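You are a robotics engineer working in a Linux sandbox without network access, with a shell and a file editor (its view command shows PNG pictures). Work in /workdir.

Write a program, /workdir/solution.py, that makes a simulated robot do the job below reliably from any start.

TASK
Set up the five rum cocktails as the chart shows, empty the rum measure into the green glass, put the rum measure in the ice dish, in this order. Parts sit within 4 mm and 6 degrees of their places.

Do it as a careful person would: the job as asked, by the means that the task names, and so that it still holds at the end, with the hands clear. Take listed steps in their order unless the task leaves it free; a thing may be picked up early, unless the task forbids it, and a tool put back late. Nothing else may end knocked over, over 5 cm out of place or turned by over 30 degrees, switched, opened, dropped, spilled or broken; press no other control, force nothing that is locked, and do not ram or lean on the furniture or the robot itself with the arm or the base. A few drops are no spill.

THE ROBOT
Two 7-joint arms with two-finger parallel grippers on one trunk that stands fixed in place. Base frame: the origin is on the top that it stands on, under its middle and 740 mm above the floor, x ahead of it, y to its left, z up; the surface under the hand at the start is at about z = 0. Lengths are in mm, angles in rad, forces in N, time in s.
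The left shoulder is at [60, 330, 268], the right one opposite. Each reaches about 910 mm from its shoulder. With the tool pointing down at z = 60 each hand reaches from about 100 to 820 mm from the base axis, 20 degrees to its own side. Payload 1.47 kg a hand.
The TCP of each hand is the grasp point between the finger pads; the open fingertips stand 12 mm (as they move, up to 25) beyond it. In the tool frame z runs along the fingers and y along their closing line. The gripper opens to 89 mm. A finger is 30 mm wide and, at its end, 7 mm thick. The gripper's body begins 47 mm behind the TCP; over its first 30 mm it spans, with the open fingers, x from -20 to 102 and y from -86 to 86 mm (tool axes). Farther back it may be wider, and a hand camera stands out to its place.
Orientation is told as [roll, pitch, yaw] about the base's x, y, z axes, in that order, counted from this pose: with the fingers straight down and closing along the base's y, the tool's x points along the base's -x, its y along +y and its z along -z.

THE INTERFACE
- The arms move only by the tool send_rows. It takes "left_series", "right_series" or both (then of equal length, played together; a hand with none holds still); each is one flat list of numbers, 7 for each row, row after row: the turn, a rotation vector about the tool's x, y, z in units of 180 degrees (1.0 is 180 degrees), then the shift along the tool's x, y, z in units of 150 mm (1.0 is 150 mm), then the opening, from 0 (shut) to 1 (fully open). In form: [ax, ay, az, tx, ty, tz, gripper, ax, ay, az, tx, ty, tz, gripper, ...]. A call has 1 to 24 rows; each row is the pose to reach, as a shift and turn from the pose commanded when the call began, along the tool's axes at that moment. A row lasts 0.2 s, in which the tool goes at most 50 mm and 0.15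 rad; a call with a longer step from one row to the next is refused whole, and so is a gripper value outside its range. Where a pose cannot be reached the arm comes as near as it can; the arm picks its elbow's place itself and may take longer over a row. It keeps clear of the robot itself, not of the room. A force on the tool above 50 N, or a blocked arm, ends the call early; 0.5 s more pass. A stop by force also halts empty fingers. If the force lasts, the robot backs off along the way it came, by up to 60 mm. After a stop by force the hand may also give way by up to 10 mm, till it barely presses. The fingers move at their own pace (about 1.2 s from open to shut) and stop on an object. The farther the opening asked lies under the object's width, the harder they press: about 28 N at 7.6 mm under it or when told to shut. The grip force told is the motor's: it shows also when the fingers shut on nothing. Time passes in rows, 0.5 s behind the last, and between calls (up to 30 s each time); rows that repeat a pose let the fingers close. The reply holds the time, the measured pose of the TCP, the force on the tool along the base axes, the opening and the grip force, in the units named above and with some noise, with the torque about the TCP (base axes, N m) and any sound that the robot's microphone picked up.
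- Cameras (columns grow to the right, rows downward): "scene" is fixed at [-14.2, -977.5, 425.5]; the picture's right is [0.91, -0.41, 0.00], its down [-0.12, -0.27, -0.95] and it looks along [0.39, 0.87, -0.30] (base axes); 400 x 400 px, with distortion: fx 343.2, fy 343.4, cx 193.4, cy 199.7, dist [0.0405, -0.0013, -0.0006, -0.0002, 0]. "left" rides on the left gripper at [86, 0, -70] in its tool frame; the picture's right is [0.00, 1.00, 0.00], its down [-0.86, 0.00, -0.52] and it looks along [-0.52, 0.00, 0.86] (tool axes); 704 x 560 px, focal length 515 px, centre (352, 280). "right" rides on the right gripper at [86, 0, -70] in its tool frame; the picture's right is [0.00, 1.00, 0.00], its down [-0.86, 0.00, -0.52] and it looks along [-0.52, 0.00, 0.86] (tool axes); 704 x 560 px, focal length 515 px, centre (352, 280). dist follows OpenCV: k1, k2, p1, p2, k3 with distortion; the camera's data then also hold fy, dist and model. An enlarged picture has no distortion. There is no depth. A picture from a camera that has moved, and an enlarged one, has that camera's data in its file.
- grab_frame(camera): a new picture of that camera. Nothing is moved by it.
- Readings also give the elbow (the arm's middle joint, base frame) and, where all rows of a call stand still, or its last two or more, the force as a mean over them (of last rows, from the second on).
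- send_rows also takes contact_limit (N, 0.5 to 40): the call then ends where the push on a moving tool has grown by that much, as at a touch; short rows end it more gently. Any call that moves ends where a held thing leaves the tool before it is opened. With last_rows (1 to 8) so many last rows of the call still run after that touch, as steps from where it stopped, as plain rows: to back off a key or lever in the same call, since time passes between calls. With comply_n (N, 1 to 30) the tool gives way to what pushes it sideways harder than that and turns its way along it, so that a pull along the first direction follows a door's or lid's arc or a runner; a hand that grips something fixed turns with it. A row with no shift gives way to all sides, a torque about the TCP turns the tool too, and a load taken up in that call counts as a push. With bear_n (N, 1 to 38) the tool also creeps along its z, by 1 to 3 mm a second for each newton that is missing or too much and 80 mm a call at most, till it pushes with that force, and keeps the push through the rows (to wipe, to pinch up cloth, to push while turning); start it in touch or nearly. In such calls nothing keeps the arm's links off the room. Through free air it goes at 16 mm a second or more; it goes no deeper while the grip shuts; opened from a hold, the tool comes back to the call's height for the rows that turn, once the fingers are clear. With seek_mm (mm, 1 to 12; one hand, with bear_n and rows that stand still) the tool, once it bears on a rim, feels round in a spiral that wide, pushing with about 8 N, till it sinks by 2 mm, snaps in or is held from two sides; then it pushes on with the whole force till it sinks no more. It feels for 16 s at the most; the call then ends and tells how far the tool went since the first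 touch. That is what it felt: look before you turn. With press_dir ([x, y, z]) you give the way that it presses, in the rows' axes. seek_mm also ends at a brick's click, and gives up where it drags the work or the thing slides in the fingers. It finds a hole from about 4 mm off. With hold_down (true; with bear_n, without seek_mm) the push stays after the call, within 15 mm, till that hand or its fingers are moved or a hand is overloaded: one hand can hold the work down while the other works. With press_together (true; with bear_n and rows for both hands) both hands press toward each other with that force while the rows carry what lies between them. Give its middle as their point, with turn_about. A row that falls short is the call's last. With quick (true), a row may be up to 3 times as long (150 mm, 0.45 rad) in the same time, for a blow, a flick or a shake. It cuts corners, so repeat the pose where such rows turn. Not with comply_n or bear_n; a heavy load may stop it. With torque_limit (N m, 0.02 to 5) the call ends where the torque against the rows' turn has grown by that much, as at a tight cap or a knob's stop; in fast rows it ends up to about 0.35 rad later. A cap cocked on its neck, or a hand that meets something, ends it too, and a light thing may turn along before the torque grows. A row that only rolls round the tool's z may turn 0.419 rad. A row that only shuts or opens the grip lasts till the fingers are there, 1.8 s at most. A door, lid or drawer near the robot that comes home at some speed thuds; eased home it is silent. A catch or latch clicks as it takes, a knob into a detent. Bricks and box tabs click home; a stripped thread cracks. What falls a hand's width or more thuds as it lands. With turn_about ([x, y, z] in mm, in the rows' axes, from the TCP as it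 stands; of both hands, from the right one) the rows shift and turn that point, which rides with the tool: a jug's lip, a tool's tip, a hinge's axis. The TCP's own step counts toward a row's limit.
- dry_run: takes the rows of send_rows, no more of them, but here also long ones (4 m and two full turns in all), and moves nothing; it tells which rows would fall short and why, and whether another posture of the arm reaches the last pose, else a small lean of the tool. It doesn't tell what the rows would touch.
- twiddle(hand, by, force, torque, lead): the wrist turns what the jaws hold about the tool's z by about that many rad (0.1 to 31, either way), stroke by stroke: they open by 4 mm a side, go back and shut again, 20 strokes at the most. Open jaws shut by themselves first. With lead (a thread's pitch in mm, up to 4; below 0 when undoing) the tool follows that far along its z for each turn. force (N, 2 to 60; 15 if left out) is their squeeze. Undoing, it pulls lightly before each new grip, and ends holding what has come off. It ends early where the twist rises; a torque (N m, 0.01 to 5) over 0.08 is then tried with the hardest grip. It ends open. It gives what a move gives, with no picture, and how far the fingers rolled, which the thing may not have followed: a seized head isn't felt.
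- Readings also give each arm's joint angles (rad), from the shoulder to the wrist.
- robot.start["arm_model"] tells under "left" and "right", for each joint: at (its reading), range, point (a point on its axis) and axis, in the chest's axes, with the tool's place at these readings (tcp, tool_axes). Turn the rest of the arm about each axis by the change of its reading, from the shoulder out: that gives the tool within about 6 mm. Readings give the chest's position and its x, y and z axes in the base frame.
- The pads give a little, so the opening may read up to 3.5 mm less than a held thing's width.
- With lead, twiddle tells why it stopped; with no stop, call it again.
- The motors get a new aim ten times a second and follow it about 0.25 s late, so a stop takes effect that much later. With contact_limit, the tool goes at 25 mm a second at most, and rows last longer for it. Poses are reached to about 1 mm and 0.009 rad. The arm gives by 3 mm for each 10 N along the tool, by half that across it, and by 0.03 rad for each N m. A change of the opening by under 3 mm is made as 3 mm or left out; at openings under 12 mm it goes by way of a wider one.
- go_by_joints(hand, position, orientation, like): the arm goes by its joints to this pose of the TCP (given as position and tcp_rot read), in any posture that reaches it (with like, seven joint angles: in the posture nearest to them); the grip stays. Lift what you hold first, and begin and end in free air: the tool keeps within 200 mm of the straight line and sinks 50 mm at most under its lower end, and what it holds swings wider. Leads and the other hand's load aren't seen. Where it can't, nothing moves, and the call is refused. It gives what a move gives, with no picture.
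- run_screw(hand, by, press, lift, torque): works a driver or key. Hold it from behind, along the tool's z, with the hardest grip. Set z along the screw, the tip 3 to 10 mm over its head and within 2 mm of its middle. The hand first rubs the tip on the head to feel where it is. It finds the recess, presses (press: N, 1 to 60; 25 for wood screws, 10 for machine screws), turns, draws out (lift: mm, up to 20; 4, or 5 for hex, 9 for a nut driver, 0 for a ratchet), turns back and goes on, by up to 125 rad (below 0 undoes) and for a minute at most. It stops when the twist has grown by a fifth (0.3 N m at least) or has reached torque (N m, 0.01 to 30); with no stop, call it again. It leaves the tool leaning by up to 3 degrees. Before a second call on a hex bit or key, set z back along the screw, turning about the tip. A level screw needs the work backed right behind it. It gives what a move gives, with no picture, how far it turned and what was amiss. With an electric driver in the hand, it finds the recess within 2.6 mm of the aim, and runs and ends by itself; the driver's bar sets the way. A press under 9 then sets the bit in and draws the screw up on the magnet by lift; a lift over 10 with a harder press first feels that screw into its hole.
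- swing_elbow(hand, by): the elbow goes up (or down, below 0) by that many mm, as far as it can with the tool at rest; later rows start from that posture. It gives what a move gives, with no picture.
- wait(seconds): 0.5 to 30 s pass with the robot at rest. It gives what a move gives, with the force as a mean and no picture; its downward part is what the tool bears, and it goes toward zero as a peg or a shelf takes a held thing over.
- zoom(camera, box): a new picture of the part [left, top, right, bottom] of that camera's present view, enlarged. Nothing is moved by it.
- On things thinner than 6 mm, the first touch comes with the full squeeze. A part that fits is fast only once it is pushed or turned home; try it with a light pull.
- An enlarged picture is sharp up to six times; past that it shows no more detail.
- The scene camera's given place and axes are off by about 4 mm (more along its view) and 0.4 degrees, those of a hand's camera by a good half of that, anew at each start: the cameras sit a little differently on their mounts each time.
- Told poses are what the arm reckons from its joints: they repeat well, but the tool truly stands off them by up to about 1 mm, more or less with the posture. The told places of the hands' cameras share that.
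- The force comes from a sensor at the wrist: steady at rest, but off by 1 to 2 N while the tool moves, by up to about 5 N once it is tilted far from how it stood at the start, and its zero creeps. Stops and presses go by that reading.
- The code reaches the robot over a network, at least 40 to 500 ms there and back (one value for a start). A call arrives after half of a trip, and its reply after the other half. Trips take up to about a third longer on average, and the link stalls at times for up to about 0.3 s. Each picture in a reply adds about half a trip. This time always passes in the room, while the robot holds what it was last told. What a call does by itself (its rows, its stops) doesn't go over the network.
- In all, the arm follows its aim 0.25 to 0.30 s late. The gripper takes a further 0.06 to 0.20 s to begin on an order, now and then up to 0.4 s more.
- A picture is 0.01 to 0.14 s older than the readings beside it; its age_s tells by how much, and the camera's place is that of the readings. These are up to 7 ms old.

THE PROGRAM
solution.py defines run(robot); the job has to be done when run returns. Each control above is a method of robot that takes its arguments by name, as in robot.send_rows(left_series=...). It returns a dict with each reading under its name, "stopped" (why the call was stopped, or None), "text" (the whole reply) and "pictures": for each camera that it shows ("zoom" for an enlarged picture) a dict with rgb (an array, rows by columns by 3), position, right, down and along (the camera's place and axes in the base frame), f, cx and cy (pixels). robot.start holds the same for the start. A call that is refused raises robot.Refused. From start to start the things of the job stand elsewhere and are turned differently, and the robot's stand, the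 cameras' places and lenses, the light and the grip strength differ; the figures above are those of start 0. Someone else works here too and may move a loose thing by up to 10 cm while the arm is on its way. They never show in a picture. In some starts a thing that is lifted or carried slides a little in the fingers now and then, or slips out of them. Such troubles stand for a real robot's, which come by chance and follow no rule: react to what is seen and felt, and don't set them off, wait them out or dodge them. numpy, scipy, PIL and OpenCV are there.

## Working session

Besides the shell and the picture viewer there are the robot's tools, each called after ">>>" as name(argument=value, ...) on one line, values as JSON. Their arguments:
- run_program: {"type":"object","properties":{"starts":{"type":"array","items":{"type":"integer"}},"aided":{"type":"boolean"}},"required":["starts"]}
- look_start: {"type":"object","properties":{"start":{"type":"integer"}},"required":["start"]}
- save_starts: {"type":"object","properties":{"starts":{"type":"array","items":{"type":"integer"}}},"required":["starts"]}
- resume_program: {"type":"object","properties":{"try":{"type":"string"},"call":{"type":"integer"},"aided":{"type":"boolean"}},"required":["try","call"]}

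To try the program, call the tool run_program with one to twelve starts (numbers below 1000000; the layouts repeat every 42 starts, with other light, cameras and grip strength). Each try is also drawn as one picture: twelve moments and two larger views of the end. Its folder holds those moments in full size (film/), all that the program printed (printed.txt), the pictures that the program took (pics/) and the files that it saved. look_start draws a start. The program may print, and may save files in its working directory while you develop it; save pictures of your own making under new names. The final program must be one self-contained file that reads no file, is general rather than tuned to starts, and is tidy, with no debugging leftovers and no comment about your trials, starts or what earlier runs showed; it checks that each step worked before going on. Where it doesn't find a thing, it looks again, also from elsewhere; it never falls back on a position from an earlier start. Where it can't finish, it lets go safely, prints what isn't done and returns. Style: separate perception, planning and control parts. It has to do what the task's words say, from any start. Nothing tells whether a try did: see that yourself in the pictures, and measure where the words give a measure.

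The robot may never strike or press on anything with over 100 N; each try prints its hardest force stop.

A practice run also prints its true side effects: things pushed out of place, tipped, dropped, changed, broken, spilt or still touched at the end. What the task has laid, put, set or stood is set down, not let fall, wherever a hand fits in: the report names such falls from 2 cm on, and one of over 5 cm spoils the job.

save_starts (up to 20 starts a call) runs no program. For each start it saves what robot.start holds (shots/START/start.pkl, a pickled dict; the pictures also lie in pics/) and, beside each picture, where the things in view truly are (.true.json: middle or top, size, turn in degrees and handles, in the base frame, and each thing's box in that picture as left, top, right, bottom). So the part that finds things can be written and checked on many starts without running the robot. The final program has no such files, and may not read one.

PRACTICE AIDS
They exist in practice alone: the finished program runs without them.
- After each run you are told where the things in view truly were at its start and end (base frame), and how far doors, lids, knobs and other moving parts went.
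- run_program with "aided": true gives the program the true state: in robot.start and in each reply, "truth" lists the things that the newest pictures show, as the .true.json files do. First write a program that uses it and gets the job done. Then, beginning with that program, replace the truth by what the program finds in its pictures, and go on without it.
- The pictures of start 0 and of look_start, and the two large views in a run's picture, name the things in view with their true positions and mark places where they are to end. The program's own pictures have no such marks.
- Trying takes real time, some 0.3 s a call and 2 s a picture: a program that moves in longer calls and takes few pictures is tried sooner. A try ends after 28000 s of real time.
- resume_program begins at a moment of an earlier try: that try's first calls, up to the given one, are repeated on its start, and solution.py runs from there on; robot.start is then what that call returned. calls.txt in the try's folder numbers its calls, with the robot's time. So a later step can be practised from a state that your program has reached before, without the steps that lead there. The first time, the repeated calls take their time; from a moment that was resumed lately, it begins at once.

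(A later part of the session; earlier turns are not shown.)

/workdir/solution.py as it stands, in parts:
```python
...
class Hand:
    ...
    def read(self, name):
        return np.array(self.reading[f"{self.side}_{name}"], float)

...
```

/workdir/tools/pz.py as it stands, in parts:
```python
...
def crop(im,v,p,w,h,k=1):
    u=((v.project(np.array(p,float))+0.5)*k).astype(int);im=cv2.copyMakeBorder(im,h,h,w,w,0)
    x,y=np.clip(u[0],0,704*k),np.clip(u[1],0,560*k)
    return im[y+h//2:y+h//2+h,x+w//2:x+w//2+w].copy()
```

```bash
cd /workdir && cat tools/endcheck.py && cat runs/081_start442/printed.txt | tail -30 && python3 - <<'E'
from PIL import Image
import glob
rows=[]
for r in ['081_start442','082_start441','083_start446','084_start447']:
    fs=sorted(glob.glob(f'runs/{r}/pics/*_left.png'))[-6:]
    rows.append([Image.open(f).convert('RGB').resize((352,280)) for f in fs])
W=Image.new('RGB',(352*6,280*4))
for j,row in enumerate(rows):
    for i,im in enumerate(row): W.paste(im,(i*352,j*280))
W.save('/tmp/endmont.png')
E
```

```text
import numpy as np
w=lambda a,p:(a+p/2)%p-p/2
def run(robot):
    T={}
    def take(cam):
        t=robot.grab_frame(camera=cam)['truth'];t=t['things'] if isinstance(t,dict) else t
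        for x in t:
            if 'centre' in x: T[x['name'],tuple(np.round(np.array(x['centre'])/3))if x['name'] in('ice block','lime wheel') else 0]=x
    take('scene')
    for hand,s in(('right',-1),('left',1)):
        for y in(450,300,150,0,-130):
            try: robot.go_by_joints(hand=hand,position=[330.,float(s*y),400.],orientation=[0.,0.,-s*1.57])
            except robot.Refused: continue
            take(hand)
        if hand=='right':
            try: robot.go_by_joints(hand=hand,position=[250.,-600.,400.],orientation=[0.,0.,1.57])
            except robot.Refused: pass
    g=T.get(('green glass',0))
    for h in(-1.57,1.57,0.,3.14) if g else():
        try: robot.go_by_joints(hand='left',position=[float(g['centre'][0]+37*np.cos(h)),float(g['centre'][1]+37*np.sin(h)),270.],orientation=[0.,.544,h])
        except robot.Refused: continue
        take('left');break
    b=T['tasting board',0];a=np.radians(b['yaw']);u=np.array([np.cos(a),np.sin(a)]);v=np.array([-u[1],u[0]]);o=[]
    for k,(c,fr,iy) in enumerate((('green','lime',0),('blue','lime',25),('orange','orange',50),('yellow','pineapple',None),('red','lemon',None))):
        g=T.get((c+' glass',0))
        if not g: o.append(c+' UNSEEN');continue
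        well=np.array(b['centre'][:2])+92*(k-2)*u+12*v;s=f"{c} {np.hypot(*(g['centre'][:2]-well)):.1f}mm z{g['centre'][2]:.0f}"
        for (n,_),x in T.items():
            e=np.array(x['centre'][:2])-well
            if np.hypot(*e)<40 and x is not g and x is not b:
                if n=='ice block': s+=f" ice {np.hypot(*e):.1f}mm {w(x['yaw']-b['yaw']-iy,90):.0f}° z{x['centre'][2]:.0f} t{x['tilt']}"
                else: s+=f" {n.split()[0]} {np.hypot(*(e-27.5*(np.cos(np.pi/6)*u+.5*v))):.1f}mm {w(x['yaw']-b['yaw']-30,180):.0f}° z{x['centre'][2]:.0f} t{x['tilt']}"
        o.append(s)
    m,d=T.get(('rum measure',0)),T.get(('ice dish',0))
    if m and d: o.append(f"measure {np.hypot(*(np.array(m['centre'])-d['centre'])[:2]):.1f}mm z{m['centre'][2]:.0f}")
    print(' | '.join(o))
green 0.4mm z54 lime 0.6mm 0° z92 t2 | blue 1.7mm z54 lime 0.8mm 0° z92 t2 ice 1.3mm 0° z43 t0 | orange 1.7mm z54 orange 1.0mm 0° z92 t2 ice 0.4mm -1° z43 t0 | yellow 0.5mm z54 pineapple 1.2mm 0° z93 t2 | red 0.7mm z54 lemon 0.2mm 0° z92 t2 | measure 2.2mm z32
```

View /tmp/endmont.png

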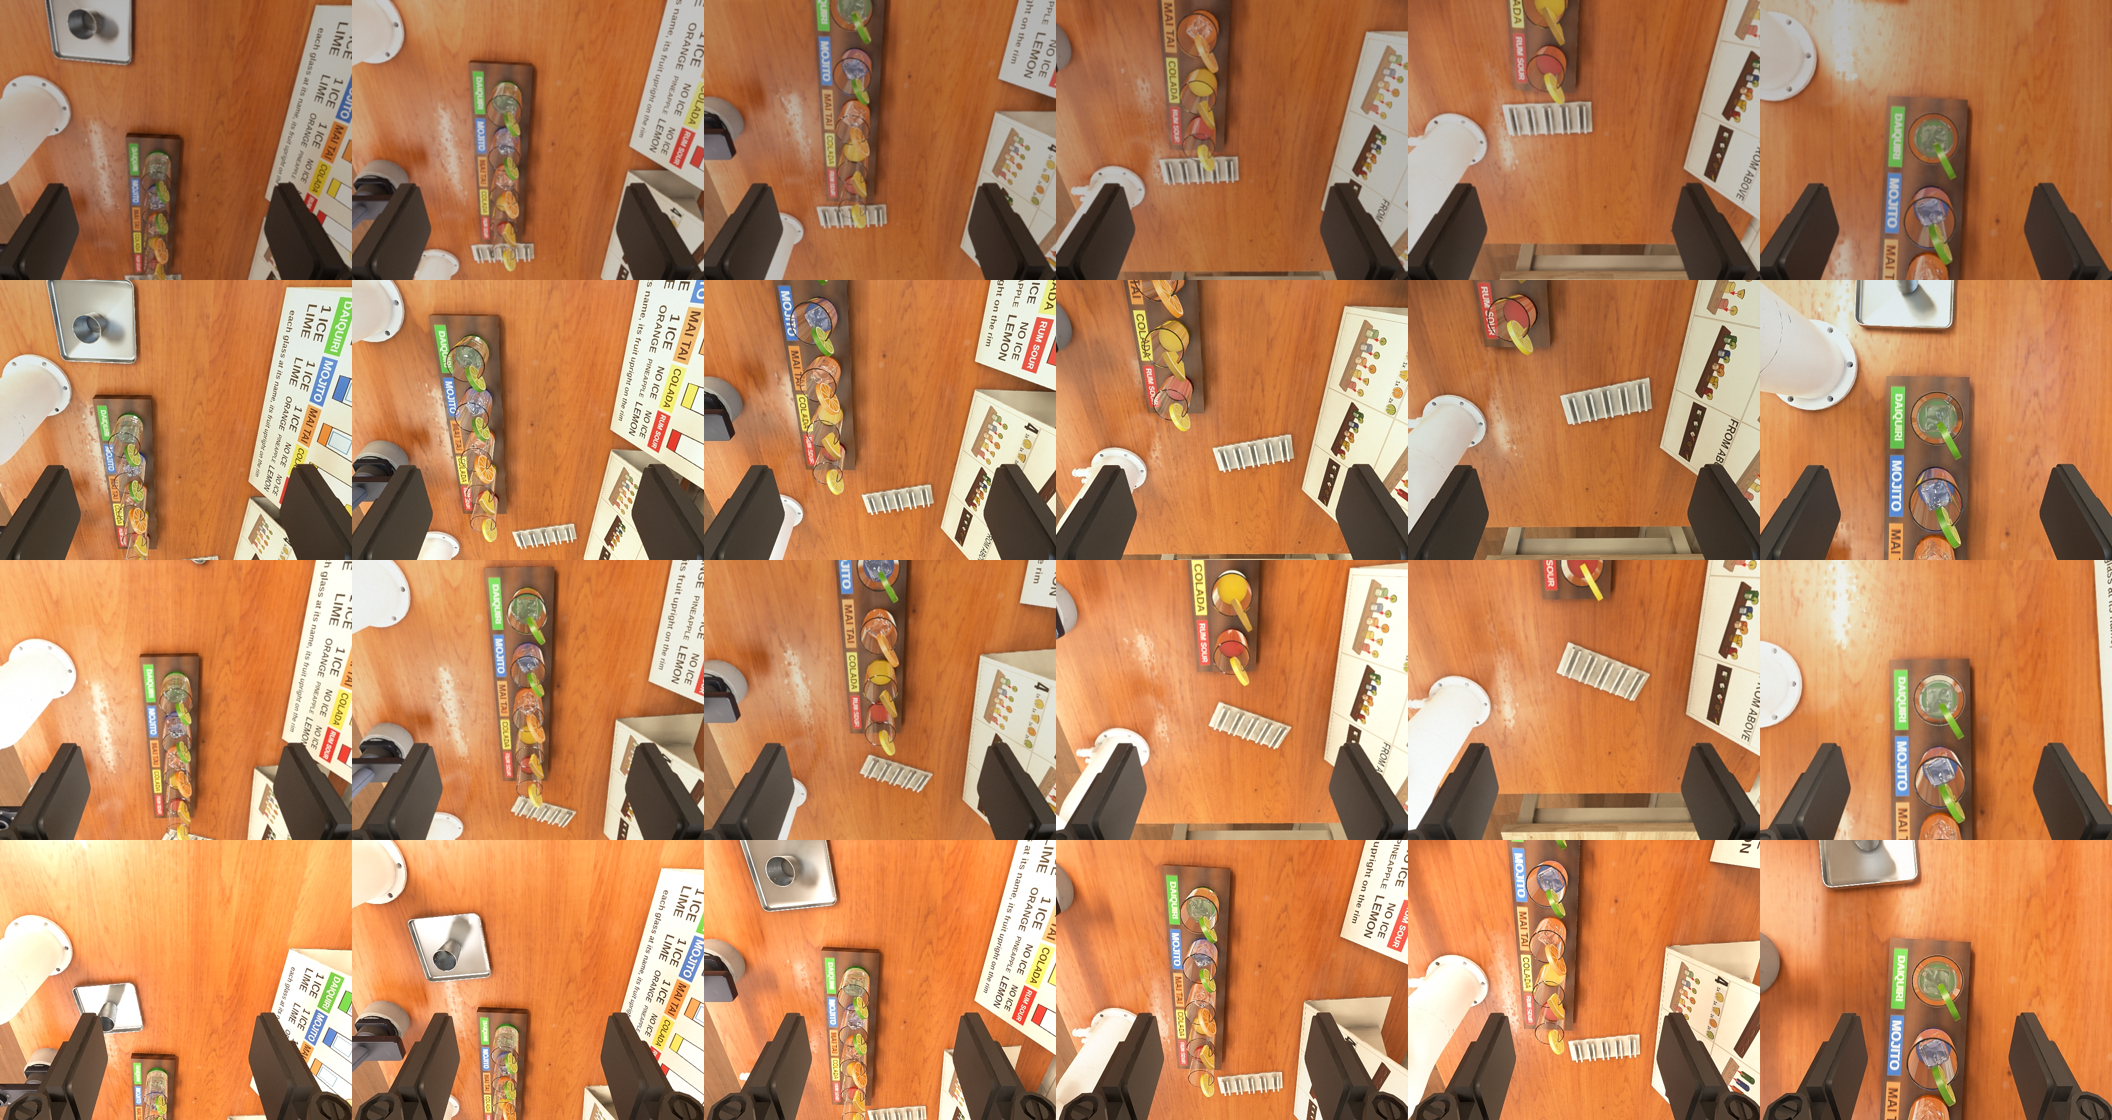

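```bash
cd /workdir && python3 - <<'E'
from PIL import Image
import glob
C={'081_start442':(346,272),'082_start441':(354,276),'083_start446':(358,276),'084_start447':(352,278)}
W=Image.new('RGB',(1600,400))
for i,(r,(x,y)) in enumerate(C.items()):
    f=sorted(glob.glob(f'runs/{r}/pics/*_left.png'))[-1]
    im=Image.open(f).convert('RGB').crop((x-100,y-80,x+80,y+100)).resize((400,400),Image.LANCZOS)
    W.paste(im,(i*400,0))
W.save('/tmp/greenice.png')
E
cmp solution.py runs/079_start449/solution.py && echo same_as_run_079; python3 -c "import ast;ast.parse(open('solution.py').read());print('ok')"
```

```text
same_as_run_079
ok
```

View /tmp/greenice.png

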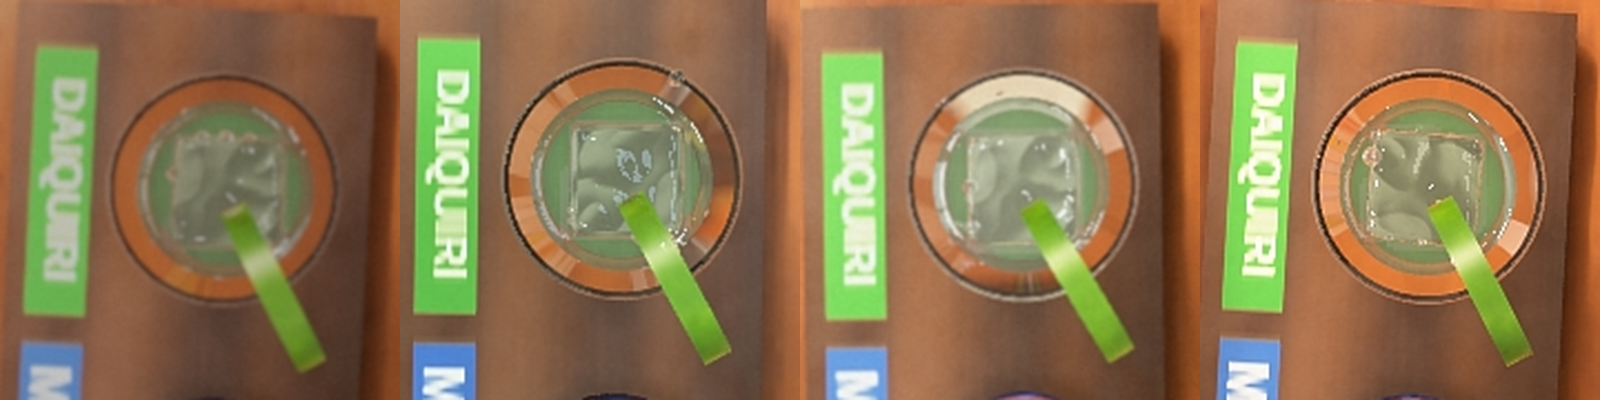

